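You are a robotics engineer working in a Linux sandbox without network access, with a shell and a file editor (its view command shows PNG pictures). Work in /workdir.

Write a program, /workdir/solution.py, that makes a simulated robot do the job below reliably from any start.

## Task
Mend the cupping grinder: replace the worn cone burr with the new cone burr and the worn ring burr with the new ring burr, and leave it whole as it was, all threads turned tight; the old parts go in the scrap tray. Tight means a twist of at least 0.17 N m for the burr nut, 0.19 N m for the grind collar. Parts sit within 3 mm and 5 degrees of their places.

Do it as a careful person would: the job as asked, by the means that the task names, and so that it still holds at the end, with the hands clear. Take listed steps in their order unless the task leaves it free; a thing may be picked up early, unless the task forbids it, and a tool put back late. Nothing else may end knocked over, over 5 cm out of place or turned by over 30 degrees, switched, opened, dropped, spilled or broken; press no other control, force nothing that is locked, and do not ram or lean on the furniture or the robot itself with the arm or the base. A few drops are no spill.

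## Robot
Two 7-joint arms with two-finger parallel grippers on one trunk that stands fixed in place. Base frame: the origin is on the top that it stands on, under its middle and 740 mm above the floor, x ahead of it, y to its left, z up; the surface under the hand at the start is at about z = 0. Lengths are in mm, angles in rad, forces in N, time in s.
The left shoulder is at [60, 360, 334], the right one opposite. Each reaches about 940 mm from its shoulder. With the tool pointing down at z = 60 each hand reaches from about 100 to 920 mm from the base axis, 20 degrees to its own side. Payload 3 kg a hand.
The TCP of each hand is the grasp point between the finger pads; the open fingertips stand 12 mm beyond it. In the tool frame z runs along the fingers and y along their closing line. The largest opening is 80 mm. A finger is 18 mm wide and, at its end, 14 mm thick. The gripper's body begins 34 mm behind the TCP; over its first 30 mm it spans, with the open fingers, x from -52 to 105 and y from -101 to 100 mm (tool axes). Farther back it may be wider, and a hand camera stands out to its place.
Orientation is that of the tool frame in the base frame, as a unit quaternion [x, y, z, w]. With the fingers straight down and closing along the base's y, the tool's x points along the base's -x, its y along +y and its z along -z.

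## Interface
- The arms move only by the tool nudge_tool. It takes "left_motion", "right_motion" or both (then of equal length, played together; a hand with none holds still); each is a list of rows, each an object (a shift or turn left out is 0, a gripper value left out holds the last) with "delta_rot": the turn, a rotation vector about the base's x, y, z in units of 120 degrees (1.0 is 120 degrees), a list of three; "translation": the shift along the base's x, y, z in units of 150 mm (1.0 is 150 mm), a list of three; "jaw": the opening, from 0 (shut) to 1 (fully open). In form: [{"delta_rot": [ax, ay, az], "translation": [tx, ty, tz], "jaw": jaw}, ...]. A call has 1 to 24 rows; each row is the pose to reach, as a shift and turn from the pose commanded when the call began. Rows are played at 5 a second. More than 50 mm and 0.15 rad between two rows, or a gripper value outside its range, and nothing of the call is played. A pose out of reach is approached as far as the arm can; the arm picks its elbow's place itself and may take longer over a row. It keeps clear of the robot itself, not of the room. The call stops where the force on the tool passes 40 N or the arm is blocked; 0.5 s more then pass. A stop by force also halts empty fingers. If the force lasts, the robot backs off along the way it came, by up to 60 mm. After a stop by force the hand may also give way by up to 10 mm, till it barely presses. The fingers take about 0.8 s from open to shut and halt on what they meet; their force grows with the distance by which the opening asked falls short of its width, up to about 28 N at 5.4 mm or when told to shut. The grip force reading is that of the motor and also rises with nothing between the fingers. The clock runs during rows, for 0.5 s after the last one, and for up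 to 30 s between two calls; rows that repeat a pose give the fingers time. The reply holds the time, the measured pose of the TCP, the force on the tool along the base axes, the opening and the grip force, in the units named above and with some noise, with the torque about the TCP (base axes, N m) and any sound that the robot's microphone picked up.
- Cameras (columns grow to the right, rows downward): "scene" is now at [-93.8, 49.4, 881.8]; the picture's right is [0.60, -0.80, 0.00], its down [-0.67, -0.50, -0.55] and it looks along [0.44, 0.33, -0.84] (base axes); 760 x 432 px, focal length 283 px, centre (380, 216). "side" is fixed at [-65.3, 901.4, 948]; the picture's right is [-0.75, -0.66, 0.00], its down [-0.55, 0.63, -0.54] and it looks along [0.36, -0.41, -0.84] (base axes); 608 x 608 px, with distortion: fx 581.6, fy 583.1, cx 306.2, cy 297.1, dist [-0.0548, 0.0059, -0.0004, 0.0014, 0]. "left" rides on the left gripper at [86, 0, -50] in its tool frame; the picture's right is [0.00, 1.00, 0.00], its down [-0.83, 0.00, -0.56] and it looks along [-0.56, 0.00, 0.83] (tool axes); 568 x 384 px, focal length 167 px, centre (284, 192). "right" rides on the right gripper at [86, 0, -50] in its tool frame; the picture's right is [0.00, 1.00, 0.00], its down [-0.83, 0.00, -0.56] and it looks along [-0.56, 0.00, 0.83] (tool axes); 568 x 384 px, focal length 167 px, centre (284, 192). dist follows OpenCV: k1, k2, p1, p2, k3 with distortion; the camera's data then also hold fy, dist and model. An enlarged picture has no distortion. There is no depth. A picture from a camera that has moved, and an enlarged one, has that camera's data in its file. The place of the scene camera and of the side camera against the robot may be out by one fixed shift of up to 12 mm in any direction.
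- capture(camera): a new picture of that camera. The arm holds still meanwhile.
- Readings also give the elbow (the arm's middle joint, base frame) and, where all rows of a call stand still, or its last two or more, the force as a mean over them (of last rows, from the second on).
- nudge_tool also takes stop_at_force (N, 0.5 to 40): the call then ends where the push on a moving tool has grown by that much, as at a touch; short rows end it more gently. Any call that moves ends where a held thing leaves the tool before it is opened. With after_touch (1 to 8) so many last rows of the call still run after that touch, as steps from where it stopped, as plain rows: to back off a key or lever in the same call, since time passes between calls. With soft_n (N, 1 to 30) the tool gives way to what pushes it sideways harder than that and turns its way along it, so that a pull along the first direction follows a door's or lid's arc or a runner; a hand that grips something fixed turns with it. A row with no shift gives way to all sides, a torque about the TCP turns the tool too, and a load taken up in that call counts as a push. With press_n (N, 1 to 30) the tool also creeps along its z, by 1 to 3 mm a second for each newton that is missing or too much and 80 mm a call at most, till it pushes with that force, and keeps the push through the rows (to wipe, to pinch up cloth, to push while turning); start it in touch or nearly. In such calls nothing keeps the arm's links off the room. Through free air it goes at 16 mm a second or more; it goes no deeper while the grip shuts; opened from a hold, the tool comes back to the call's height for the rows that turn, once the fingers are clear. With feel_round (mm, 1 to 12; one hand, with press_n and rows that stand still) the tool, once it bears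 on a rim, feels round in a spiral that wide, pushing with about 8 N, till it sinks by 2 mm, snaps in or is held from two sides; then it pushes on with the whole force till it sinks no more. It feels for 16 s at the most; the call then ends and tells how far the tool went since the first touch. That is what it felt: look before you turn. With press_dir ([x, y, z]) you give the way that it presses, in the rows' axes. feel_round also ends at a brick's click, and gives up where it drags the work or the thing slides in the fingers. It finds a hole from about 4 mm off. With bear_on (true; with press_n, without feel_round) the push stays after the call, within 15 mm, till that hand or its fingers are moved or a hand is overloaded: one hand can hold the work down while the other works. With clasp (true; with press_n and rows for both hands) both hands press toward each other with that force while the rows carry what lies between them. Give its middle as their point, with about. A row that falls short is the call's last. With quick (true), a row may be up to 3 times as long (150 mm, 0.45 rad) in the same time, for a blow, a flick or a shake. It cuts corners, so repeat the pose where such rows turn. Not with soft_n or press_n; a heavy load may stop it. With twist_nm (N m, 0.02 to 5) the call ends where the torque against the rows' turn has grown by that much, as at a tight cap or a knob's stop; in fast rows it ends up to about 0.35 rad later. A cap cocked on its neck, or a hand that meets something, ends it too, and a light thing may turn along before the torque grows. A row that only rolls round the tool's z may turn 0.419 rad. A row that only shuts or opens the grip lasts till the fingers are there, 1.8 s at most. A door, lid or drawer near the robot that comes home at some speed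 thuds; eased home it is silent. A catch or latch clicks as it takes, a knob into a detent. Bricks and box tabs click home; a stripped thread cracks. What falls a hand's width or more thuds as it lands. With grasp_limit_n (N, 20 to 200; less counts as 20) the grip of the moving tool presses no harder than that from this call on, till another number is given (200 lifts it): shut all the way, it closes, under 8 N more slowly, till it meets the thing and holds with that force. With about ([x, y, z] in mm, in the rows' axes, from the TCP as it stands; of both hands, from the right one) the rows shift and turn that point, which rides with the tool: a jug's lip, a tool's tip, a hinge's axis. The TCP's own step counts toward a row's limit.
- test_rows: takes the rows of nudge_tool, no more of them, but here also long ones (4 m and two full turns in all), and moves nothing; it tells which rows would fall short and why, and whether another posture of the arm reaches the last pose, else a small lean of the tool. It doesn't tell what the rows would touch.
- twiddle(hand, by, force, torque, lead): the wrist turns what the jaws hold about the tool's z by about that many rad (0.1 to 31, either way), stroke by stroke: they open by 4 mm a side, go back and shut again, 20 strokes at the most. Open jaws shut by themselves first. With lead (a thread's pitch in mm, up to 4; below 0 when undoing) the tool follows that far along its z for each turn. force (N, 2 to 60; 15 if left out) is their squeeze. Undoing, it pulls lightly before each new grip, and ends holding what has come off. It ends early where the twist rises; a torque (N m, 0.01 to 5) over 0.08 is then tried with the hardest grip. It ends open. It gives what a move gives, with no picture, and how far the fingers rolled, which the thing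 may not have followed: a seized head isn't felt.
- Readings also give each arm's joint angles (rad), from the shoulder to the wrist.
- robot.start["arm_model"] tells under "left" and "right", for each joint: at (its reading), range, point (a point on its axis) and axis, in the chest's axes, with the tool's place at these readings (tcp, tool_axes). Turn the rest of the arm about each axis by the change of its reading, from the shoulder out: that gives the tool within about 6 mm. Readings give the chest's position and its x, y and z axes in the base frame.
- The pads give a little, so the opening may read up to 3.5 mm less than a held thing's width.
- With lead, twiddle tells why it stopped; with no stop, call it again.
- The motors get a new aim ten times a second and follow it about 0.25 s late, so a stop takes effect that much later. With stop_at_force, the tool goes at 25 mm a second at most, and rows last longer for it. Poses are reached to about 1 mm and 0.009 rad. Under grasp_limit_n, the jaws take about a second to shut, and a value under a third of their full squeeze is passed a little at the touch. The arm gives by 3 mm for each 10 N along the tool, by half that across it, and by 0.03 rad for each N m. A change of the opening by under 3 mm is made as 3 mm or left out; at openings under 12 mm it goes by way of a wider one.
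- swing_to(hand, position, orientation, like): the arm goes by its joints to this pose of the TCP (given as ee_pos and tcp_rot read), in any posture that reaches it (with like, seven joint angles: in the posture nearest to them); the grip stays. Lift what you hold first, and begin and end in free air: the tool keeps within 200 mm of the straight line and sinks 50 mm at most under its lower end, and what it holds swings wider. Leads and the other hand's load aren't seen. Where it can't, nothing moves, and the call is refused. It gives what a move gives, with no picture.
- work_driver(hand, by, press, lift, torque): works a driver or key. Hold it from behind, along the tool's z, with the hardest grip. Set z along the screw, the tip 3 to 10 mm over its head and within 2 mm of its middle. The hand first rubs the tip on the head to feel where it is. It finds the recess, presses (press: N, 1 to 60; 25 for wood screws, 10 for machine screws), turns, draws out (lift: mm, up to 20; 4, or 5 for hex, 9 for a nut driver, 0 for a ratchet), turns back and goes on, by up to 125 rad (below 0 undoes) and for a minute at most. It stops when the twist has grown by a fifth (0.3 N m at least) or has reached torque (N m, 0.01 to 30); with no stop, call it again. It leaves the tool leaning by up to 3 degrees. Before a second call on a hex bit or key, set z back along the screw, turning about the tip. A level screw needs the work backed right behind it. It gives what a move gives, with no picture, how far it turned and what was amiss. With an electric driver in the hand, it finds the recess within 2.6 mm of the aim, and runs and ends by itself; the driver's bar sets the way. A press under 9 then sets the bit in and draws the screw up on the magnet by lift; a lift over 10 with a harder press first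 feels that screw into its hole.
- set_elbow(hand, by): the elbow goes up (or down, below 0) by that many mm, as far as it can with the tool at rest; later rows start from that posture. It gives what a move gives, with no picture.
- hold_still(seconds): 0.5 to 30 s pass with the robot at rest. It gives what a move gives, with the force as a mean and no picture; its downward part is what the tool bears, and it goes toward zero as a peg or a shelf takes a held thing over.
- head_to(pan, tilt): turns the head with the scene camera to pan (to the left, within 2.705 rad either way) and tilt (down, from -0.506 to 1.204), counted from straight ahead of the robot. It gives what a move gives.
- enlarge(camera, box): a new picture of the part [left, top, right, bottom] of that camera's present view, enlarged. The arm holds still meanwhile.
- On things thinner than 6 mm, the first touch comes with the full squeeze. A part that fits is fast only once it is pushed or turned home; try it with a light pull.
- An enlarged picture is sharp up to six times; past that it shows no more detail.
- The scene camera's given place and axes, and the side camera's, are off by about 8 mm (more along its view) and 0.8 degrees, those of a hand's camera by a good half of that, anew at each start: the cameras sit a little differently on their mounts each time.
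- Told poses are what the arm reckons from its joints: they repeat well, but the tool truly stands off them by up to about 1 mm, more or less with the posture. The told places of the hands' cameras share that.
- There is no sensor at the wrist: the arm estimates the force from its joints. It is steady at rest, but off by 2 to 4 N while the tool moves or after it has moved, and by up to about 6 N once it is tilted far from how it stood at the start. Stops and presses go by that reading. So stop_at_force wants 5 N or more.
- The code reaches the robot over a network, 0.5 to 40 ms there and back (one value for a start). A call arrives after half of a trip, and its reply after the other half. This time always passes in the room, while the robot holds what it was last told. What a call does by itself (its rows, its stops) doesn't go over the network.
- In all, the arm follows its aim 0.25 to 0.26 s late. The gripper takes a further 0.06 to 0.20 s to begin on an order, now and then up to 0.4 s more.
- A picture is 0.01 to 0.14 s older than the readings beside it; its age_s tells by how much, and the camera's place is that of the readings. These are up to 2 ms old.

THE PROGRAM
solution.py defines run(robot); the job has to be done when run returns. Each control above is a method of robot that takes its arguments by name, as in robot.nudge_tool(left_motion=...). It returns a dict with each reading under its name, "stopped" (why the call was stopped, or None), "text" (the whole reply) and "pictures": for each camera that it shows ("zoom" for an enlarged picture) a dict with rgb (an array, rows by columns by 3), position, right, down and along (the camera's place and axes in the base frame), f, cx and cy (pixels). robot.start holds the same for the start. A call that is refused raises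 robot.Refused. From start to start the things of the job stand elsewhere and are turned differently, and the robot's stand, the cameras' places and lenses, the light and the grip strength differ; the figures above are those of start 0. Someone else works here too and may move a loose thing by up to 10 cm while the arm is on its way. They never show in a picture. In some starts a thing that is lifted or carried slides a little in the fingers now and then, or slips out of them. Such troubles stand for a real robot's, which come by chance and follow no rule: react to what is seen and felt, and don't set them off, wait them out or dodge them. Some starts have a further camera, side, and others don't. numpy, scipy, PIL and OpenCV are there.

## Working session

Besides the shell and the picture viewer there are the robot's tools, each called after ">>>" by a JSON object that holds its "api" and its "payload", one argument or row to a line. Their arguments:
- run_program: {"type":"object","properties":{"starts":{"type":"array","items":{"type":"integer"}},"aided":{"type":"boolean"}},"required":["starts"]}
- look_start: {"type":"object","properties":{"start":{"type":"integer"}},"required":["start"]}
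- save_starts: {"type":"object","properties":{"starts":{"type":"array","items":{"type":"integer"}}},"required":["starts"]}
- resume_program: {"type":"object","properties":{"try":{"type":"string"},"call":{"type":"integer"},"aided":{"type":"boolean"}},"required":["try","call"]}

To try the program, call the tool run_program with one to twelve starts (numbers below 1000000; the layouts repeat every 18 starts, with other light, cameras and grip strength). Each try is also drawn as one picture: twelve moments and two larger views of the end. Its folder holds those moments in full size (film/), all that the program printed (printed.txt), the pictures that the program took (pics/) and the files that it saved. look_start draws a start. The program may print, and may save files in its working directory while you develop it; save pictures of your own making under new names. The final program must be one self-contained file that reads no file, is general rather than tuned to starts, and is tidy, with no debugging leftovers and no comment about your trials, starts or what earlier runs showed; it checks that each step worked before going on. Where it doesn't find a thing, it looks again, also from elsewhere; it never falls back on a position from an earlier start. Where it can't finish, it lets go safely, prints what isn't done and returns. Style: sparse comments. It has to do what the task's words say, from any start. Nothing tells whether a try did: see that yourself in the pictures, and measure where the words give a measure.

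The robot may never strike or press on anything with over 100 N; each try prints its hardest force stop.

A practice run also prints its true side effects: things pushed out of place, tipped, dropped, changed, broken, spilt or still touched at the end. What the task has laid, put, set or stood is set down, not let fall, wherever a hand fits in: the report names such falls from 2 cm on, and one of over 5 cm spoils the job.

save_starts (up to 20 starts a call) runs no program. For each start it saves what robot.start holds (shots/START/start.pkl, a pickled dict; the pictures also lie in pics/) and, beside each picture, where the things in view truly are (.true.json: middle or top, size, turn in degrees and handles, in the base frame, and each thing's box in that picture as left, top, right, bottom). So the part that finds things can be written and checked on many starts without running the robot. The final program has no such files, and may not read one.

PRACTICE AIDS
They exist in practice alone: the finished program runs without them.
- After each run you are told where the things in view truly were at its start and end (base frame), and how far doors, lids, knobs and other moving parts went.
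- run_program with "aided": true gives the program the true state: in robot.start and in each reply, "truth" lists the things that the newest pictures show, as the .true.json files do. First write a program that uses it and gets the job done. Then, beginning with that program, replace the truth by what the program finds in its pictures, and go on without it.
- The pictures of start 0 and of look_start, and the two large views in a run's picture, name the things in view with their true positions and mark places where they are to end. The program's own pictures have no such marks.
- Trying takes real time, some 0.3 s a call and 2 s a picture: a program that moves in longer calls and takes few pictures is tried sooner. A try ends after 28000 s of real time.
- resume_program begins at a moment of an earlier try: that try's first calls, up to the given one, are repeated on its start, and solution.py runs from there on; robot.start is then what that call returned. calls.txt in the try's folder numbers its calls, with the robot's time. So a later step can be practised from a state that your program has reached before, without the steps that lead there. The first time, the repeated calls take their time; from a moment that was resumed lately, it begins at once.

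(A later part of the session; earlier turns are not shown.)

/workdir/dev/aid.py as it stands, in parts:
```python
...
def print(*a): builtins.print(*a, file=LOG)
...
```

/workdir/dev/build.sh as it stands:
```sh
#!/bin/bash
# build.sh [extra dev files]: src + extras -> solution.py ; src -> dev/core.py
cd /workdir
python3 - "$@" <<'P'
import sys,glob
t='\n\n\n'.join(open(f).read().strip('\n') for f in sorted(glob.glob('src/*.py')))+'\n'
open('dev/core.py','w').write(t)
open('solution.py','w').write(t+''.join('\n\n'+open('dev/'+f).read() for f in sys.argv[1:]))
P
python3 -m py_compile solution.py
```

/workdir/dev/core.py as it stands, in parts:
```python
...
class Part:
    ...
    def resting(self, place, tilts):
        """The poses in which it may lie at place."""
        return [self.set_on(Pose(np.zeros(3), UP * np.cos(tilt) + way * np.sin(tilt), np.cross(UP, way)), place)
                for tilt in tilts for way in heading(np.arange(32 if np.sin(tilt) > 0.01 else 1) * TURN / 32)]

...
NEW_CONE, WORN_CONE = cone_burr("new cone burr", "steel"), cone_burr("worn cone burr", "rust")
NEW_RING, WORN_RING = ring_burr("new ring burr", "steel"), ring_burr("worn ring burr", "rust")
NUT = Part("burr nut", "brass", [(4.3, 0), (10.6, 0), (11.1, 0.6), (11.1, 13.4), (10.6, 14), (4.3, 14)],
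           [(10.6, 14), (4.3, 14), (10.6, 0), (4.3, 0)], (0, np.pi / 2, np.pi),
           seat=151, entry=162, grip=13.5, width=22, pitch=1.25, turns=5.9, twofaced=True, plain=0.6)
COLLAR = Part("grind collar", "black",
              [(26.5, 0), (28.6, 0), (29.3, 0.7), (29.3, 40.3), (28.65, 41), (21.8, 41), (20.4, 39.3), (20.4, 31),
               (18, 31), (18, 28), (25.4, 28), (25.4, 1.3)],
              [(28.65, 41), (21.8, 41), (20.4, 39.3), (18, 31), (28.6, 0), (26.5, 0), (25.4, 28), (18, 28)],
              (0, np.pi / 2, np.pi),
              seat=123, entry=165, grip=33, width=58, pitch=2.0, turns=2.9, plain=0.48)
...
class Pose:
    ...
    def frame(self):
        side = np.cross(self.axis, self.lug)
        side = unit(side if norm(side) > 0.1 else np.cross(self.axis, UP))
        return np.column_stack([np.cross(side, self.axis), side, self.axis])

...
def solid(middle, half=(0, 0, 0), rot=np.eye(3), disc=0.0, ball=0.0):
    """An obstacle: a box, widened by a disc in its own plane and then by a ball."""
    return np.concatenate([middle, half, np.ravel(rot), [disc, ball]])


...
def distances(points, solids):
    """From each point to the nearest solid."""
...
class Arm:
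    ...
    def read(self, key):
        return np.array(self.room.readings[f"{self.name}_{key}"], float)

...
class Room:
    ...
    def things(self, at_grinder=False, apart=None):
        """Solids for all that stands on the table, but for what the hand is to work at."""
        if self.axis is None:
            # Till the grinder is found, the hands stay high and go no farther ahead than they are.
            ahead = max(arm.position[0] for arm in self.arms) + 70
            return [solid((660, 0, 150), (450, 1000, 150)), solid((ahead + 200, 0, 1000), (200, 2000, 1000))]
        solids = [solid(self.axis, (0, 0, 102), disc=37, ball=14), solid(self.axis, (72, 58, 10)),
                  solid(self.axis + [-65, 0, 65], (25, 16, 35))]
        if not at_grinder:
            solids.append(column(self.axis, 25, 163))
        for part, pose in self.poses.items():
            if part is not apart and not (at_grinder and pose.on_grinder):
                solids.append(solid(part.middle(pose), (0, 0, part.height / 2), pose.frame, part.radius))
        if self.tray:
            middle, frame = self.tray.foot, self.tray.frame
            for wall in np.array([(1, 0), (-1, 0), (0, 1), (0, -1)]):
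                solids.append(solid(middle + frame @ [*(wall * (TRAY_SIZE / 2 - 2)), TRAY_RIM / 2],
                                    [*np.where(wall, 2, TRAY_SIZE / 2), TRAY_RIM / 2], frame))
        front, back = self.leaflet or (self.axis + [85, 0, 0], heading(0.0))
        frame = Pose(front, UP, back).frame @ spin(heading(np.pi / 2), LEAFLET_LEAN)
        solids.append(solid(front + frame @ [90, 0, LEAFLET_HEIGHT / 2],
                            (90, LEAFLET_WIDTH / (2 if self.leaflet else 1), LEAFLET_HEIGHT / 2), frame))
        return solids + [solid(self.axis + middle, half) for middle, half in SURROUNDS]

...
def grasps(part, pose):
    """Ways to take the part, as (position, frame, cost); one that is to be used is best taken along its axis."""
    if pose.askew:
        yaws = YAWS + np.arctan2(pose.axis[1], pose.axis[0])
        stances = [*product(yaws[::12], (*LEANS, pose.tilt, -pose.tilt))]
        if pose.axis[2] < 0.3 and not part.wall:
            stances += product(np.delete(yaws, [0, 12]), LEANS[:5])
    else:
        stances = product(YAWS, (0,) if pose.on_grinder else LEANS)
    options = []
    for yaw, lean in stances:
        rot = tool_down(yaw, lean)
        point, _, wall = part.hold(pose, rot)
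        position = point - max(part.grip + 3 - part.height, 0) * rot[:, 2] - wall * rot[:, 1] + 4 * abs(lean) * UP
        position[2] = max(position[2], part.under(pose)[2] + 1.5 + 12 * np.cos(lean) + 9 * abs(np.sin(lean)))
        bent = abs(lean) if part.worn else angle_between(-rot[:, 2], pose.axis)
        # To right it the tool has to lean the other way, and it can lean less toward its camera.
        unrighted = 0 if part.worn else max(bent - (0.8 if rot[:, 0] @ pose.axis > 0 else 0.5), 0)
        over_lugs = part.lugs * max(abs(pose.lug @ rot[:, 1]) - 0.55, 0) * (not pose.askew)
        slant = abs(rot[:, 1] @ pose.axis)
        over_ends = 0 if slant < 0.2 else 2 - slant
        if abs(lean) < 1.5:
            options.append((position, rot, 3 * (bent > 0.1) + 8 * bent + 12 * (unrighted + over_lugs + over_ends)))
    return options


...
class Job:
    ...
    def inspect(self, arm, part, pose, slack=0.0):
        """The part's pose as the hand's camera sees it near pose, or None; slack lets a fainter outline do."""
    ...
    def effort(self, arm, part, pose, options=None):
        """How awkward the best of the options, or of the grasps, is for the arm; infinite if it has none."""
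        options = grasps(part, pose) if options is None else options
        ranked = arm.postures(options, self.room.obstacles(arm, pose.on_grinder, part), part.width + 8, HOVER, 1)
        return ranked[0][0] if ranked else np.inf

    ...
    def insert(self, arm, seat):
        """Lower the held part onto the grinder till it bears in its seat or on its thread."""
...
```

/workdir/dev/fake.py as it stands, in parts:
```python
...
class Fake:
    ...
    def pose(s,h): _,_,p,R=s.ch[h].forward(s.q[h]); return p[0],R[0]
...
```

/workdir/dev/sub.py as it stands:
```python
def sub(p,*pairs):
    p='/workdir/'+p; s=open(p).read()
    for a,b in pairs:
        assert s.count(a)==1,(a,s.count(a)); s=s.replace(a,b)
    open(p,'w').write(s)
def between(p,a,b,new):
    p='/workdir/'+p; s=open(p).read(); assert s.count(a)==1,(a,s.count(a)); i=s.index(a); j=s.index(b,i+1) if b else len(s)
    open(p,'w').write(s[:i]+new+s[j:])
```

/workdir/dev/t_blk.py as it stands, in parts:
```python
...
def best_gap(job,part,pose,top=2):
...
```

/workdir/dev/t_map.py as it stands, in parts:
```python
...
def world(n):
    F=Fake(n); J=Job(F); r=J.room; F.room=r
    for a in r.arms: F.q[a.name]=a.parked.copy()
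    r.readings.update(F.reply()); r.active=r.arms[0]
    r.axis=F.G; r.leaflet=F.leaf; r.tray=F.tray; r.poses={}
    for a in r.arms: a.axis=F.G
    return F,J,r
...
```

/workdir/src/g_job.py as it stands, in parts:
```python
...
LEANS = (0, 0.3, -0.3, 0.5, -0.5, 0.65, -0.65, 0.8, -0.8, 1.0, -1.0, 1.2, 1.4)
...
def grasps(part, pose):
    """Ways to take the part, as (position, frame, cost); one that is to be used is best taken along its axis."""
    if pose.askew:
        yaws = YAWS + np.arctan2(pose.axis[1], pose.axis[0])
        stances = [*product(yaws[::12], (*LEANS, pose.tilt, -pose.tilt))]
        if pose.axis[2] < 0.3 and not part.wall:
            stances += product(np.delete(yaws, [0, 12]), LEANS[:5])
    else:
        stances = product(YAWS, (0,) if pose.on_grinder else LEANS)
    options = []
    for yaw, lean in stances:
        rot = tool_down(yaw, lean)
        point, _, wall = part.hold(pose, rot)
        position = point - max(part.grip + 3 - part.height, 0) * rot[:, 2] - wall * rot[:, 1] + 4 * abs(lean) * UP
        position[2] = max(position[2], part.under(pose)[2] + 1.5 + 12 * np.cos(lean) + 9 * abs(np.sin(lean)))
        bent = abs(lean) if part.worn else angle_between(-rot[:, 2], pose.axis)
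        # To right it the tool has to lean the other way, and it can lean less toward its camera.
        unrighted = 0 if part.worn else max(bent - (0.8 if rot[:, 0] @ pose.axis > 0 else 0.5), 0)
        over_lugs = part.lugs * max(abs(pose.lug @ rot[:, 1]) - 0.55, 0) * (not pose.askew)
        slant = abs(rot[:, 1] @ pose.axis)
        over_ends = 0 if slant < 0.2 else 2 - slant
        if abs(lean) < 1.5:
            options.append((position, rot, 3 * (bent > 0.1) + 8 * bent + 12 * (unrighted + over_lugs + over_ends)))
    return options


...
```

View /tmp/s3.png

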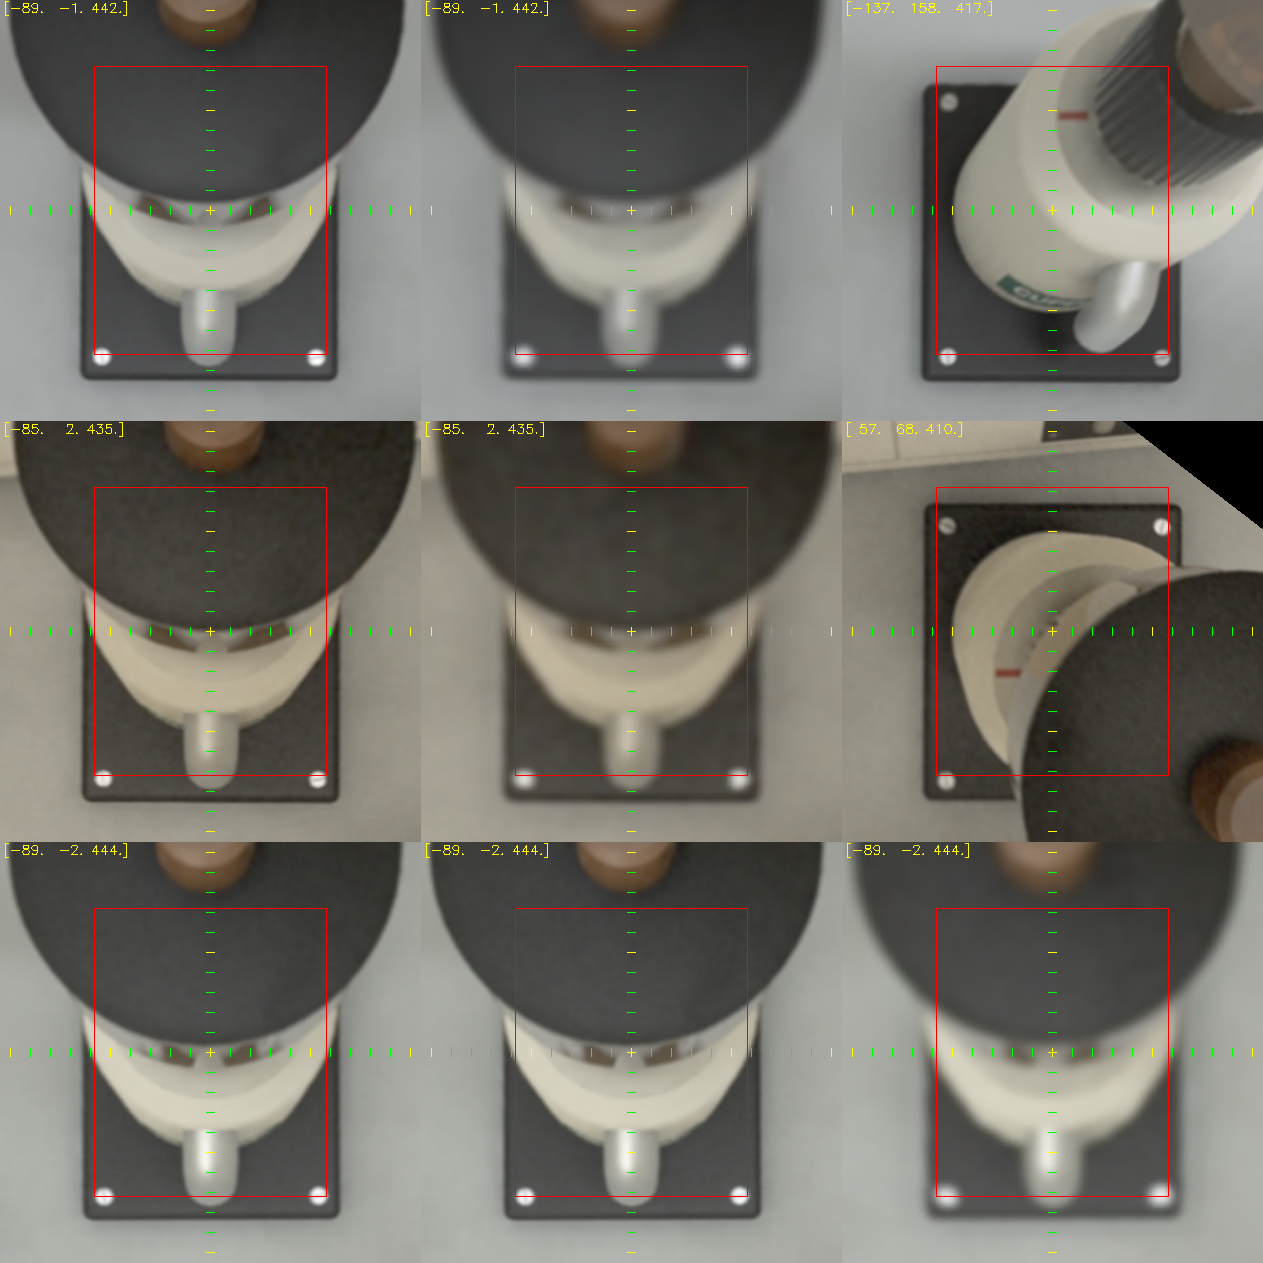

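```bash
cd /workdir; cp dev/core.py dev/core_old.py; python3 - <<'P'
import sys; sys.path.insert(0,'dev')
from sub import sub
sub('src/f_room.py',('''solids = [solid(self.axis, (0, 0, 102), disc=37, ball=14), solid(self.axis, (72, 58, 10)),
                  solid(self.axis + [-65, 0, 65], (25, 16, 35))]''','''solids = [solid(self.axis, (0, 0, 102), disc=37, ball=14), solid(self.axis + [-10.5, 0, 0], (74.5, 64, 10)),
                  solid(self.axis + [-60, 0, 67], (24, 15, 33))]'''))
P
python3 - <<'P'
import glob
open('/workdir/dev/core.py','w').write('\n\n\n'.join(open(f).read().strip('\n') for f in sorted(glob.glob('/workdir/src/*.py')))+'\n')
P
cat > dev/t_band.py <<'P'
from t_map import *
from t_blk import best_gap
import inspect,core
src=inspect.getsource(core.grasps)
def variant(a,b):
    assert a in src; ns=dict(core.__dict__); exec(src.replace(a,b),ns); return ns['grasps']
V={'now':core.grasps,'leans':variant('LEANS[:5]','LEANS')}
tot={k:0 for k in V}; N=0
for n in map(int,sys.argv[1:]):
    F,J,r=world(n); rng=np.random.default_rng(n); plate=[solid(F.G+[-10.5,0,0],(74.5,64,10))]
    for k in range(14):
        part=[NEW_CONE,NUT,NEW_RING,NUT,NEW_CONE,COLLAR,WORN_CONE][k%7]
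        while True:
            p=F.G+[*rng.uniform(-150,150,2),0]; tilt=rng.choice(part.rests,p=[.3,.55,.15]); poses=part.resting(p,[tilt]); pose=poses[rng.integers(len(poses))]
            pts=part.skin[0]@pose.frame.T+pose.foot
            if 0.3<distances(pts,plate).min()<10 and distances(pts,r.things()).min()>0.3: break
        res={}
        for name,g in V.items():
            res[name]=any(np.isfinite(J.effort(a,part,pose,g(part,pose))) for a in r.arms); tot[name]+=res[name]
            if res[name]:
                for rest in list(V)[list(V).index(name)+1:]: tot[rest]+=1; res[rest]=True
                break
        N+=1
        if not res['now']: print(n,part.name,(p-F.G)[:2],'tilt %.1f'%tilt,res,'' if res['leans'] else best_gap(J,part,pose,1),flush=True)
print(N,tot)
P
cd dev; export OMP_NUM_THREADS=1; python3 t_blk.py | head -16 | grep -v ball;  (timeout 520 python3 t_band.py 0 2 4 6 8 10 12 14 16 > /tmp/a.txt 2>&1 & timeout 520 python3 t_band.py 1 3 5 7 9 11 13 15 17 > /tmp/b.txt 2>&1; wait); cat /tmp/a.txt /tmp/b.txt
```

```text
175 [np.float64(58.044416349645), np.float64(58.13678198870916)]
190 [np.float64(58.14024026781804), np.float64(58.2671229195708)]
205 [np.float64(54.07123822779017), np.float64(54.198120879542834)]
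220 [np.float64(50.470283743622744), np.float64(50.597166395375574)]
0 burr nut [-104.9  -14.9] tilt 1.6 {'now': False, 'leans': False} [(-2.1, 'left', 'ball', 3, [-60.0, 0.0, 67.0], [24.0, 15.0, 33.0], 'yaw 142 lean 0.50')]
0 new cone burr [-109.   -56.2] tilt 1.8 {'now': False, 'leans': True} 
2 new cone burr [ 82.7 -54.6] tilt 3.1 {'now': False, 'leans': False} [(-9.0, 'right', 'ball', -11, [0.0, 0.0, 0.0], [0.0, 0.0, 102.0], 'yaw 15 lean 0.00')]
2 burr nut [-103.9    5.4] tilt 1.6 {'now': False, 'leans': True} 
2 new cone burr [80.6 48.7] tilt 1.8 {'now': False, 'leans': False} [(-8.5, 'left', 'ball', -21, [0.0, 0.0, 0.0], [0.0, 0.0, 102.0], 'yaw -15 lean 0.00')]
2 new ring burr [84.4 64.8] tilt 1.6 {'now': False, 'leans': False} [(-3.5, 'right', 'ball', -9, [242.0, -101.0, 88.0], [90.0, 211.0, 153.0], 'yaw 124 lean 1.20')]
2 worn cone burr [ 77.5 -65.4] tilt 1.8 {'now': False, 'leans': False} [(-6.8, 'right', 'ball', -7, [0.0, 0.0, 0.0], [0.0, 0.0, 102.0], 'yaw -0 lean 0.00')]
4 burr nut [76.6  3.2] tilt 1.6 {'now': False, 'leans': False} [(-3.6, 'right', 'ball', 2, [-10.0, 0.0, 0.0], [74.0, 64.0, 10.0], 'yaw -139 lean 0.50')]
6 burr nut [ 75.1 -42.8] tilt 1.6 {'now': False, 'leans': False} [(-6.7, 'right', 'ball', -7, [0.0, 0.0, 0.0], [0.0, 0.0, 102.0], 'yaw 15 lean 0.50')]
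8 burr nut [-101.   24.] tilt 1.6 {'now': False, 'leans': True} 
8 worn cone burr [ 86.7 -70.8] tilt 1.8 {'now': False, 'leans': False} [(-5.6, 'right', 'ball', -9, [259.0, -115.0, 88.0], [90.0, 211.0, 153.0], 'yaw 8 lean 0.00')]
12 worn cone burr [-102.3  -13.3] tilt 1.8 {'now': False, 'leans': True} 
14 new cone burr [ 86.1 -45.2] tilt 0.0 {'now': False, 'leans': False} [(0.6, 'right', 'ball', -9, [286.0, -95.0, 88.0], [90.0, 211.0, 153.0], 'yaw 15 lean 0.50')]
14 new cone burr [80.6 24.2] tilt 1.8 {'now': False, 'leans': False} [(-3.6, 'right', 'ball', -11, [286.0, -95.0, 88.0], [90.0, 211.0, 153.0], 'yaw -41 lean 0.50')]
14 new cone burr [81.8 -4.1] tilt 0.0 {'now': False, 'leans': False} [(-5.4, 'right', 'ball', -11, [286.0, -95.0, 88.0], [90.0, 211.0, 153.0], 'yaw -45 lean 0.50')]
14 burr nut [ 74.6 -22.1] tilt 1.6 {'now': False, 'leans': False} [(-5.1, 'right', 'ball', -21, [286.0, -95.0, 88.0], [90.0, 211.0, 153.0], 'yaw 41 lean 0.50')]
16 burr nut [ 74.  -58.1] tilt 1.6 {'now': False, 'leans': False} [(-2.2, 'right', 'ball', 0, [-10.0, 0.0, 0.0], [74.0, 64.0, 10.0], 'yaw 15 lean 0.30')]
16 worn cone burr [86.4 39.5] tilt 0.0 {'now': False, 'leans': False} [(-2.0, 'left', 'ball', -21, [0.0, 0.0, 0.0], [0.0, 0.0, 102.0], 'yaw -30 lean 0.30')]
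16 burr nut [76.1 -9.6] tilt 3.1 {'now': False, 'leans': False} [(-14.3, 'left', 'ball', -11, [263.0, -103.0, 88.0], [90.0, 211.0, 153.0], 'yaw -60 lean 0.30')]
16 burr nut [-105.2  -30.7] tilt 1.6 {'now': False, 'leans': False} [(-18.2, 'right', 'ball', -19, [-60.0, 0.0, 67.0], [24.0, 15.0, 33.0], 'yaw 161 lean 0.00')]
16 new cone burr [-109.   -56.3] tilt 1.8 {'now': False, 'leans': True} 
16 grind collar [-108.8  -24.8] tilt 1.6 {'now': False, 'leans': False} [(-16.1, 'left', 'ball', -19, [-60.0, 0.0, 67.0], [24.0, 15.0, 33.0], 'yaw 157 lean 0.00')]
16 worn cone burr [-100.9   35.9] tilt 1.8 {'now': False, 'leans': False} [(-18.1, 'left', 'ball', -7, [-60.0, 0.0, 67.0], [24.0, 15.0, 33.0], 'yaw -19 lean 0.00')]
126 {'now': 103, 'leans': 108}
1 new cone burr [83.  33.9] tilt 3.1 {'now': False, 'leans': False} [(-8.5, 'left', 'ball', -9, [273.0, 93.0, 88.0], [90.0, 211.0, 153.0], 'yaw -30 lean 0.30')]
3 new cone burr [50.7 76. ] tilt 3.1 {'now': False, 'leans': False} [(-5.5, 'right', 'ball', -11, [0.0, 0.0, 0.0], [0.0, 0.0, 102.0], 'yaw 135 lean 1.00')]
3 burr nut [ 46.  -81.1] tilt 1.6 {'now': False, 'leans': False} [(-0.2, 'right', 'ball', -21, [0.0, 0.0, 0.0], [0.0, 0.0, 102.0], 'yaw -120 lean 0.50')]
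5 new ring burr [ 89.2 -13.7] tilt 3.1 {'now': False, 'leans': False} [(0.1, 'right', 'ball', -21, [300.0, 72.0, 88.0], [90.0, 211.0, 153.0], 'yaw 45 lean 0.50')]
9 burr nut [81.  61.2] tilt 1.6 {'now': False, 'leans': False} [(-2.7, 'right', 'ball', -9, [280.0, -61.0, 88.0], [90.0, 211.0, 153.0], 'yaw -15 lean 0.30')]
9 worn cone burr [ 78.9 -15.5] tilt 1.8 {'now': False, 'leans': False} [(-10.7, 'right', 'ball', -7, [0.0, 0.0, 0.0], [0.0, 0.0, 102.0], 'yaw 38 lean 0.30')]
9 new cone burr [84.4  9.9] tilt 1.8 {'now': False, 'leans': False} [(-12.0, 'right', 'ball', -7, [0.0, 0.0, 0.0], [0.0, 0.0, 102.0], 'yaw -34 lean 0.00')]
9 burr nut [-59.   74.5] tilt 1.6 {'now': False, 'leans': True} 
9 new ring burr [90.1  6.8] tilt 3.1 {'now': False, 'leans': False} [(-10.2, 'right', 'ball', -7, [0.0, 0.0, 0.0], [0.0, 0.0, 102.0], 'yaw 45 lean 0.00')]
11 burr nut [ 76.7 -60.4] tilt 1.6 {'now': False, 'leans': False} [(0.6, 'left', 'ball', 0, [-10.0, 0.0, 0.0], [74.0, 64.0, 10.0], 'yaw 15 lean 0.50')]
13 burr nut [79.  -5.4] tilt 1.6 {'now': False, 'leans': False} [(-18.6, 'right', 'ball', -21, [246.0, -7.0, 88.0], [90.0, 211.0, 153.0], 'yaw 37 lean 0.00')]
13 new ring burr [62.5 81. ] tilt 1.6 {'now': False, 'leans': False} [(-2.6, 'right', 'ball', -21, [0.0, 0.0, 0.0], [0.0, 0.0, 102.0], 'yaw -0 lean 0.30')]
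13 burr nut [ 73.1 -70.7] tilt 0.0 {'now': False, 'leans': False} [(-1.3, 'right', 'ball', -11, [0.0, 0.0, 0.0], [0.0, 0.0, 102.0], 'yaw -0 lean 0.00')]
13 new cone burr [68.2 77. ] tilt 3.1 {'now': False, 'leans': False} [(-6.7, 'right', 'ball', -21, [0.0, 0.0, 0.0], [0.0, 0.0, 102.0], 'yaw -0 lean 0.00')]
15 burr nut [ 81.9 -23.4] tilt 3.1 {'now': False, 'leans': False} [(-4.7, 'right', 'ball', -21, [288.0, -124.0, 88.0], [90.0, 211.0, 153.0], 'yaw 120 lean 0.30')]
15 burr nut [-100.9   24.4] tilt 1.6 {'now': False, 'leans': True} 
17 burr nut [84.7 -7.8] tilt 1.6 {'now': False, 'leans': False} [(-6.4, 'right', 'ball', -11, [283.0, -87.0, 88.0], [90.0, 211.0, 153.0], 'yaw -60 lean 0.50')]
17 burr nut [ 81.8 -31.6] tilt 3.1 {'now': False, 'leans': False} [(-4.1, 'right', 'ball', -7, [0.0, 0.0, 0.0], [0.0, 0.0, 102.0], 'yaw 30 lean 0.30')]
126 {'now': 108, 'leans': 110}Traceback (most recent call last):
  File "/workdir/dev/t_blk.py", line 23, in <module>
    print(rel,t,best_gap(J,NUT,NUT.resting(F.G+[*rel,0],[t])[-5 if t else 0],1),flush=True)
    ~~~~~^^^^^^^^^^^^^^^^^^^^^^^^^^^^^^^^^^^^^^^^^^^^^^^^^^^^^^^^^^^^^^^^^^^^^^^^^^^^^^^^^^
BrokenPipeError: [Errno 32] Broken pipe
Exception ignored on flushing sys.stdout:
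BrokenPipeError: [Errno 32] Broken pipe
```

```bash
cd /workdir; python3 - <<'P'
import sys; sys.path.insert(0,'dev')
from sub import sub
sub('src/g_job.py',('product(np.delete(yaws, [0, 12]), LEANS[:5])','product(np.delete(yaws, [0, 12]), LEANS)'))
P
dev/build.sh aid.py; cat dev/chk.py dev/lg.sh
```

```text
import glob,re,sys,numpy as np
for f in sorted(glob.glob(f'/workdir/runs/{sys.argv[1]}_start*/log.txt')):
    mode=None; tw=[]; prev=None; nut=None; op=[]; rounds=[]
    for l in open(f):
        m=re.match(r"(\w+) \[(.*?)\] #",l)
        if m: mode=m[1]
        m=re.match(r"\s+V\d+ burr nut n=1 .*truth=(.*?) yaw=\S+ tilt=(\S+)",l)
        if m: nut=m[1],m[2]
        m=re.match(r"\s+#(\d+) t=\d+ \w n(\d+) d=\[(.*?)\] rz=(\S+)( jaw=\d+)?.* p=\[(.*?)\].*F=\[(.*?)\] Tz=(\S+) o=(\S+) g=(\d+)",l)
        if m:
            if mode=='tighten_collar' and m[5] and m[5]!=' jaw=0' and prev: tw.append(round(float(prev[8])-float(m[8]),2))
            if mode=='tighten_nut':
                if m[4]=='-0.13': op.append(float(m[9]))
                elif op: rounds.append(round(float(np.ptp(op)),1)); op=[]
            prev=m
    print(f.split('/')[3][4:],'nut',nut,'spread',rounds,'collar',tw[-3:-1])
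#!/bin/bash
# lg.sh run from to
awk -v a=$2 -v b=$3 '{ if (match($0,/[#V][0-9]+/)) n=substr($0,RSTART+1,RLENGTH-1)+0; if (n>=a && n<=b) print }' /workdir/runs/$1/log.txt | sed -E 's/ e=\[[^]]*\] dq=\S+ q=\[[^]]*\]//; s/ m=[0-9.]+//; s/ t=[0-9]+//' | cut -c1-${4:-150}
```

>>> {"api": "run_program", "payload": {
  "starts": [600016,600014,610002,610003,610004,610005,610006,610007,610008,610009,610010,610011],
  "aided": true
}}

```text
start 600016: the program ran to its end; ended at 749 s after 497 calls; force stops 0; side effects: none; picture: runs/050_start600016/film.png
truly, at the start (base frame, mm): new cone burr middle [454.0, 126.0, 11.0], turned -130.0 degrees; new ring burr middle [311.0, 246.0, 11.0], turned 123.0 degrees; bean hopper middle [356.0, 100.0, 196.0], turned -90.0 degrees; hopper lid middle [356.0, 100.0, 245.0], turned -90.0 degrees; grind collar middle [356.0, 100.0, 144.0], turned -90.0 degrees; scrap tray top [342.0, -199.0, 4.0], turned -114.0 degrees; grinder leaflet middle [622.0, 138.0, 133.0], turned -97.0 degrees
truly, at the end (base frame, mm): new cone burr middle [356.0, 100.0, 140.0], turned -148.0 degrees; new ring burr middle [356.0, 100.0, 140.0], turned 90.0 degrees; bean hopper middle [356.0, 100.0, 196.0], turned -88.0 degrees; hopper lid middle [357.0, 99.0, 245.0], turned -81.0 degrees; grind collar middle [356.0, 100.0, 144.0], turned 25.0 degrees; worn cone burr middle [329.0, -227.0, 15.0], turned 139.0 degrees; worn ring burr middle [352.0, -180.0, 15.0], turned -120.0 degrees; scrap tray top [342.0, -199.0, 4.0], turned -114.0 degrees
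FINISHED 497 calls, real 1229 #253 stopped in row 2 (left hand): it sank and bears again, or is held from two sides; the comm; #433 stopped in row 4 (right hand): the torque grew by the amount asked; the commanded pose is ; #466 recover hopper lid

start 600014: the program ran to its end; ended at 814 s after 538 calls; force stops 0; side effects: none; picture: runs/050_start600014/film.png
truly, at the start (base frame, mm): new cone burr middle [221.0, 166.0, 11.0], turned 61.0 degrees; new ring burr middle [195.0, 332.0, 11.0], turned 26.0 degrees; bean hopper middle [306.0, 50.0, 196.0], turned -90.0 degrees; hopper lid middle [306.0, 50.0, 245.0], turned -90.0 degrees; grind collar middle [306.0, 50.0, 144.0], turned -90.0 degrees; scrap tray top [295.0, -187.0, 4.0], turned -93.0 degrees
truly, at the end (base frame, mm): new cone burr middle [306.0, 50.0, 140.0], turned -75.0 degrees; new ring burr middle [305.0, 50.0, 140.0], turned 90.0 degrees; bean hopper middle [306.0, 50.0, 196.0], turned -74.0 degrees; hopper lid middle [306.0, 51.0, 245.0], turned -90.0 degrees; grind collar middle [306.0, 50.0, 144.0], turned 77.0 degrees; worn cone burr middle [297.0, -158.0, 15.0], turned 65.0 degrees; worn ring burr middle [284.0, -206.0, 15.0], turned 116.0 degrees; scrap tray top [295.0, -187.0, 4.0], turned -93.0 degrees
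FINISHED 530 calls, real 1359 #484 stopped in row 16 (right hand): the torque grew by the amount asked; the commanded pose is; #488 stopped in row 4 (right hand): the torque grew by the amount asked; the commanded pose is

start 610002: the program ran to its end; ended at 848 s after 540 calls; force stops 0; side effects: none; picture: runs/050_start610002/film.png
truly, at the start (base frame, mm): new cone burr middle [181.0, 697.0, 11.0], turned -49.0 degrees; new ring burr middle [368.0, 563.0, 11.0], turned 19.0 degrees; bean hopper middle [356.0, 400.0, 196.0], turned -90.0 degrees; hopper lid middle [356.0, 400.0, 245.0], turned -90.0 degrees; grind collar middle [356.0, 400.0, 144.0], turned -90.0 degrees; scrap tray top [320.0, 207.0, 4.0], turned -73.0 degrees; grinder leaflet middle [616.0, 430.0, 133.0], turned -98.0 degrees
truly, at the end (base frame, mm): new cone burr middle [356.0, 400.0, 140.0], turned -34.0 degrees; new ring burr middle [356.0, 400.0, 140.0], turned 90.0 degrees; bean hopper middle [356.0, 399.0, 196.0], turned -179.0 degrees; hopper lid middle [357.0, 400.0, 245.0], turned -75.0 degrees; grind collar middle [356.0, 400.0, 144.0], turned 155.0 degrees; worn cone burr middle [330.0, 178.0, 15.0], turned -90.0 degrees; worn ring burr middle [306.0, 227.0, 15.0], turned 75.0 degrees; scrap tray top [320.0, 207.0, 4.0], turned -73.0 degrees
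FINISHED 535 calls, real 1338 #473 stopped in row 16 (left hand): the torque grew by the amount asked; the commanded pose is ; #477 stopped in row 3 (left hand): the torque grew by the amount asked; the commanded pose is n

start 610003: the program ran to its end; ended at 735 s after 493 calls; force stops 0; side effects: none; picture: runs/050_start610003/film.png
truly, at the start (base frame, mm): new cone burr middle [297.0, 242.0, 11.0], turned 117.0 degrees; new ring burr middle [221.0, 179.0, 11.0], turned -25.0 degrees; bean hopper middle [306.0, 50.0, 196.0], turned -90.0 degrees; hopper lid middle [306.0, 50.0, 245.0], turned -90.0 degrees; grind collar middle [306.0, 50.0, 144.0], turned -90.0 degrees; scrap tray top [237.0, -217.0, 4.0], turned -59.0 degrees
truly, at the end (base frame, mm): new cone burr middle [306.0, 50.0, 140.0], turned 42.0 degrees; new ring burr middle [306.0, 50.0, 140.0], turned -90.0 degrees; bean hopper middle [306.0, 50.0, 196.0], turned -45.0 degrees; hopper lid middle [306.0, 50.0, 245.0], turned -105.0 degrees; grind collar middle [306.0, 50.0, 144.0], turned 149.0 degrees; worn cone burr middle [254.0, -242.0, 15.0], turned 90.0 degrees; worn ring burr middle [231.0, -199.0, 15.0], turned 135.0 degrees; scrap tray top [237.0, -217.0, 4.0], turned -59.0 degrees
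FINISHED 489 calls, real 1191 #435 stopped in row 15 (right hand): the torque grew by the amount asked; the commanded pose is; #443 stopped in row 3 (right hand): the torque grew by the amount asked; the commanded pose is ; #447 stopped in row 2 (right hand): the torque grew by the amount asked; the commanded pose is

start 610004: the program ran to its end; ended at 760 s after 498 calls; force stops 0; side effects: none; picture: runs/050_start610004/film.png
truly, at the start (base frame, mm): new cone burr middle [221.0, 166.0, 11.0], turned 61.0 degrees; new ring burr middle [195.0, 332.0, 11.0], turned 26.0 degrees; bean hopper middle [306.0, 50.0, 196.0], turned -90.0 degrees; hopper lid middle [306.0, 50.0, 245.0], turned -90.0 degrees; grind collar middle [306.0, 50.0, 144.0], turned -90.0 degrees; scrap tray top [295.0, -187.0, 4.0], turned -93.0 degrees; grinder leaflet middle [496.0, -48.0, 133.0], turned -94.0 degrees
truly, at the end (base frame, mm): new cone burr middle [306.0, 50.0, 140.0], turned -74.0 degrees; new ring burr middle [306.0, 50.0, 140.0], turned -90.0 degrees; bean hopper middle [306.0, 49.0, 196.0], turned -30.0 degrees; hopper lid middle [305.0, 50.0, 245.0], turned -60.0 degrees; grind collar middle [306.0, 50.0, 144.0], turned 168.0 degrees; worn cone burr middle [293.0, -217.0, 15.0], turned -45.0 degrees; worn ring burr middle [303.0, -168.0, 15.0], turned -72.0 degrees; scrap tray top [295.0, -187.0, 4.0], turned -93.0 degrees
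FINISHED 498 calls, real 1242 #457 stopped in row 3 (left hand): the torque grew by the amount asked; the commanded pose is n

start 610005: the program ran to its end; ended at 739 s after 483 calls; force stops 0; side effects: none; picture: runs/050_start610005/film.png
truly, at the start (base frame, mm): new cone burr middle [124.0, 158.0, 11.0], turned -179.0 degrees; new ring burr middle [264.0, 195.0, 11.0], turned -73.0 degrees; bean hopper middle [306.0, 50.0, 196.0], turned -90.0 degrees; hopper lid middle [306.0, 50.0, 245.0], turned -90.0 degrees; grind collar middle [306.0, 50.0, 144.0], turned -90.0 degrees; scrap tray top [292.0, -187.0, 4.0], turned -109.0 degrees; grinder leaflet middle [484.0, 136.0, 133.0], turned -85.0 degrees
truly, at the end (base frame, mm): new cone burr middle [306.0, 50.0, 140.0], turned 75.0 degrees; new ring burr middle [307.0, 50.0, 140.0], turned 90.0 degrees; bean hopper middle [307.0, 50.0, 196.0], turned -43.0 degrees; hopper lid middle [306.0, 50.0, 245.0], turned -60.0 degrees; grind collar middle [306.0, 50.0, 144.0], turned -7.0 degrees; worn cone burr middle [283.0, -216.0, 15.0], turned -75.0 degrees; worn ring burr middle [306.0, -170.0, 15.0], turned -90.0 degrees; scrap tray top [292.0, -187.0, 4.0], turned -109.0 degrees
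FINISHED 483 calls, real 1198 #443 stopped in row 5 (left hand): the torque grew by the amount asked; the commanded pose is n

start 610006: the program ran to its end; ended at 744 s after 491 calls; force stops 1, the hardest at 40 N; side effects: none; picture: runs/050_start610006/film.png
truly, at the start (base frame, mm): new cone burr middle [454.0, 126.0, 11.0], turned -130.0 degrees; new ring burr middle [311.0, 246.0, 11.0], turned 123.0 degrees; bean hopper middle [356.0, 100.0, 196.0], turned -90.0 degrees; hopper lid middle [356.0, 100.0, 245.0], turned -90.0 degrees; grind collar middle [356.0, 100.0, 144.0], turned -90.0 degrees; scrap tray top [342.0, -199.0, 4.0], turned -114.0 degrees
truly, at the end (base frame, mm): new cone burr middle [356.0, 100.0, 140.0], turned -146.0 degrees; new ring burr middle [356.0, 100.0, 140.0], turned 91.0 degrees; bean hopper middle [357.0, 100.0, 196.0], turned -90.0 degrees; hopper lid middle [356.0, 101.0, 245.0], turned -106.0 degrees; grind collar middle [356.0, 100.0, 144.0], turned 26.0 degrees; worn cone burr middle [331.0, -227.0, 15.0], turned 135.0 degrees; worn ring burr middle [355.0, -177.0, 15.0], turned -105.0 degrees; scrap tray top [342.0, -199.0, 4.0], turned -114.0 degrees
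FINISHED 491 calls, real 1206 #313 stopped in row 1 (left hand): the force on the tool passed its limit at 40 N (the readings; #435 stopped in row 17 (right hand): the torque grew by the amount asked; the commanded pose is; #439 stopped in row 5 (right hand): the torque grew by the amount asked; the commanded pose is

start 610007: the program ran to its end; ended at 841 s after 545 calls; force stops 0; side effects: none; picture: runs/050_start610007/film.png
truly, at the start (base frame, mm): new cone burr middle [280.0, 305.0, 11.0], turned -77.0 degrees; new ring burr middle [167.0, 455.0, 11.0], turned -27.0 degrees; bean hopper middle [356.0, 100.0, 196.0], turned -90.0 degrees; hopper lid middle [356.0, 100.0, 245.0], turned -90.0 degrees; grind collar middle [356.0, 100.0, 144.0], turned -90.0 degrees; scrap tray top [392.0, -239.0, 4.0], turned -64.0 degrees; grinder leaflet middle [598.0, 169.0, 133.0], turned -87.0 degrees
truly, at the end (base frame, mm): new cone burr middle [356.0, 100.0, 140.0], turned -137.0 degrees; new ring burr middle [357.0, 100.0, 140.0], turned 90.0 degrees; bean hopper middle [356.0, 100.0, 196.0], turned 163.0 degrees; hopper lid middle [356.0, 101.0, 245.0], turned -105.0 degrees; grind collar middle [356.0, 100.0, 144.0], turned 159.0 degrees; worn cone burr middle [406.0, -265.0, 15.0], turned -180.0 degrees; worn ring burr middle [386.0, -219.0, 15.0], turned -167.0 degrees; scrap tray top [392.0, -239.0, 4.0], turned -64.0 degrees
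FINISHED 542 calls, real 1370 #409 something slipped from the right hand; #409 recover new ring burr; #498 stopped in row 2 (right hand): the torque grew by the amount asked; the commanded pose is

start 610008: the program ran to its end; ended at 747 s after 489 calls; force stops 0; side effects: none; picture: runs/050_start610008/film.png
truly, at the start (base frame, mm): new cone burr middle [250.0, 151.0, 11.0], turned -173.0 degrees; new ring burr middle [405.0, 105.0, 11.0], turned -103.0 degrees; bean hopper middle [356.0, 0.0, 196.0], turned -90.0 degrees; hopper lid middle [356.0, 0.0, 245.0], turned -90.0 degrees; grind collar middle [356.0, 0.0, 144.0], turned -90.0 degrees; scrap tray top [219.0, -202.0, 4.0], turned -69.0 degrees
truly, at the end (base frame, mm): new cone burr middle [356.0, 0.0, 140.0], turned -8.0 degrees; new ring burr middle [356.0, 0.0, 140.0], turned -90.0 degrees; bean hopper middle [356.0, 1.0, 196.0], turned 150.0 degrees; hopper lid middle [356.0, 1.0, 245.0], turned 27.0 degrees; grind collar middle [356.0, 0.0, 144.0], turned -146.0 degrees; worn cone burr middle [228.0, -230.0, 15.0], turned 180.0 degrees; worn ring burr middle [207.0, -181.0, 15.0], turned -120.0 degrees; scrap tray top [219.0, -202.0, 4.0], turned -69.0 degrees
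FINISHED 487 calls, real 1234 #435 stopped in row 3 (left hand): the torque grew by the amount asked; the commanded pose is n

start 610009: the program ran to its end; ended at 1258 s after 646 calls; force stops 0; side effects: none; picture: runs/050_start610009/film.png
truly, at the start (base frame, mm): new cone burr middle [353.0, 357.0, 11.0], turned -109.0 degrees; new ring burr middle [371.0, 287.0, 11.0], turned 148.0 degrees; bean hopper middle [356.0, 100.0, 196.0], turned -90.0 degrees; hopper lid middle [356.0, 100.0, 245.0], turned -90.0 degrees; grind collar middle [356.0, 100.0, 144.0], turned -90.0 degrees; scrap tray top [219.0, -216.0, 4.0], turned -93.0 degrees; grinder leaflet middle [582.0, 185.0, 133.0], turned -95.0 degrees
truly, at the end (base frame, mm): new cone burr middle [356.0, 100.0, 140.0], turned -33.0 degrees; new ring burr middle [371.0, 287.0, 11.0], turned 148.0 degrees; bean hopper middle [197.0, -40.0, 42.0], turned -44.0 degrees; hopper lid middle [377.0, -101.0, 14.0], turned -105.0 degrees; burr nut middle [368.0, 90.0, 149.0], turned -132.0 degrees; grind collar middle [537.0, -140.0, 21.0], turned 139.0 degrees; worn cone burr middle [219.0, -247.0, 15.0], turned -105.0 degrees; worn ring burr middle [230.0, -198.0, 15.0], turned 120.0 degrees; scrap tray top [219.0, -216.0, 4.0], turned -93.0 degrees
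FAILED Trouble('not found: burr nut') 643 calls, real 2099 #289 the burr nut is not between the fingers; #289 recover burr nut; #438 not found: burr nut; #638 not found: burr nut

start 610010: the program ran to its end; ended at 762 s after 494 calls; force stops 0; side effects: none; picture: runs/050_start610010/film.png
truly, at the start (base frame, mm): new cone burr middle [303.0, 245.0, 11.0], turned 163.0 degrees; new ring burr middle [204.0, 256.0, 11.0], turned 71.0 degrees; bean hopper middle [306.0, 50.0, 196.0], turned -90.0 degrees; hopper lid middle [306.0, 50.0, 245.0], turned -90.0 degrees; grind collar middle [306.0, 50.0, 144.0], turned -90.0 degrees; scrap tray top [191.0, -250.0, 4.0], turned -124.0 degrees; grinder leaflet middle [508.0, -74.0, 133.0], turned -81.0 degrees
truly, at the end (base frame, mm): new cone burr middle [306.0, 50.0, 140.0], turned 102.0 degrees; new ring burr middle [306.0, 50.0, 140.0], turned 90.0 degrees; bean hopper middle [306.0, 50.0, 196.0], turned -60.0 degrees; hopper lid middle [307.0, 50.0, 245.0], turned -136.0 degrees; grind collar middle [306.0, 50.0, 144.0], turned 61.0 degrees; worn cone burr middle [174.0, -276.0, 15.0], turned 104.0 degrees; worn ring burr middle [203.0, -235.0, 15.0], turned -135.0 degrees; scrap tray top [191.0, -250.0, 4.0], turned -124.0 degrees
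FINISHED 490 calls, real 1242 #434 stopped in row 14 (right hand): the torque grew by the amount asked; the commanded pose is

start 610011: the program ran to its end; ended at 749 s after 496 calls; force stops 0; side effects: none; picture: runs/050_start610011/film.png
truly, at the start (base frame, mm): new cone burr middle [235.0, 125.0, 11.0], turned -164.0 degrees; new ring burr middle [402.0, 293.0, 11.0], turned -27.0 degrees; bean hopper middle [356.0, 0.0, 196.0], turned -90.0 degrees; hopper lid middle [356.0, 0.0, 245.0], turned -90.0 degrees; grind collar middle [356.0, 0.0, 144.0], turned -90.0 degrees; scrap tray top [284.0, -196.0, 4.0], turned -91.0 degrees
truly, at the end (base frame, mm): new cone burr middle [356.0, 0.0, 140.0], turned 176.0 degrees; new ring burr middle [357.0, 0.0, 140.0], turned -90.0 degrees; bean hopper middle [356.0, -1.0, 196.0], turned -62.0 degrees; hopper lid middle [357.0, 0.0, 245.0], turned -57.0 degrees; grind collar middle [356.0, 0.0, 144.0], turned 179.0 degrees; worn cone burr middle [282.0, -227.0, 15.0], turned 165.0 degrees; worn ring burr middle [281.0, -178.0, 15.0], turned -115.0 degrees; scrap tray top [284.0, -196.0, 4.0], turned -91.0 degrees
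FINISHED 496 calls, real 1187 #254 something slipped from the left hand; #254 recover new cone burr; #455 stopped in row 3 (right hand): the torque grew by the amount asked; the commanded pose is
```

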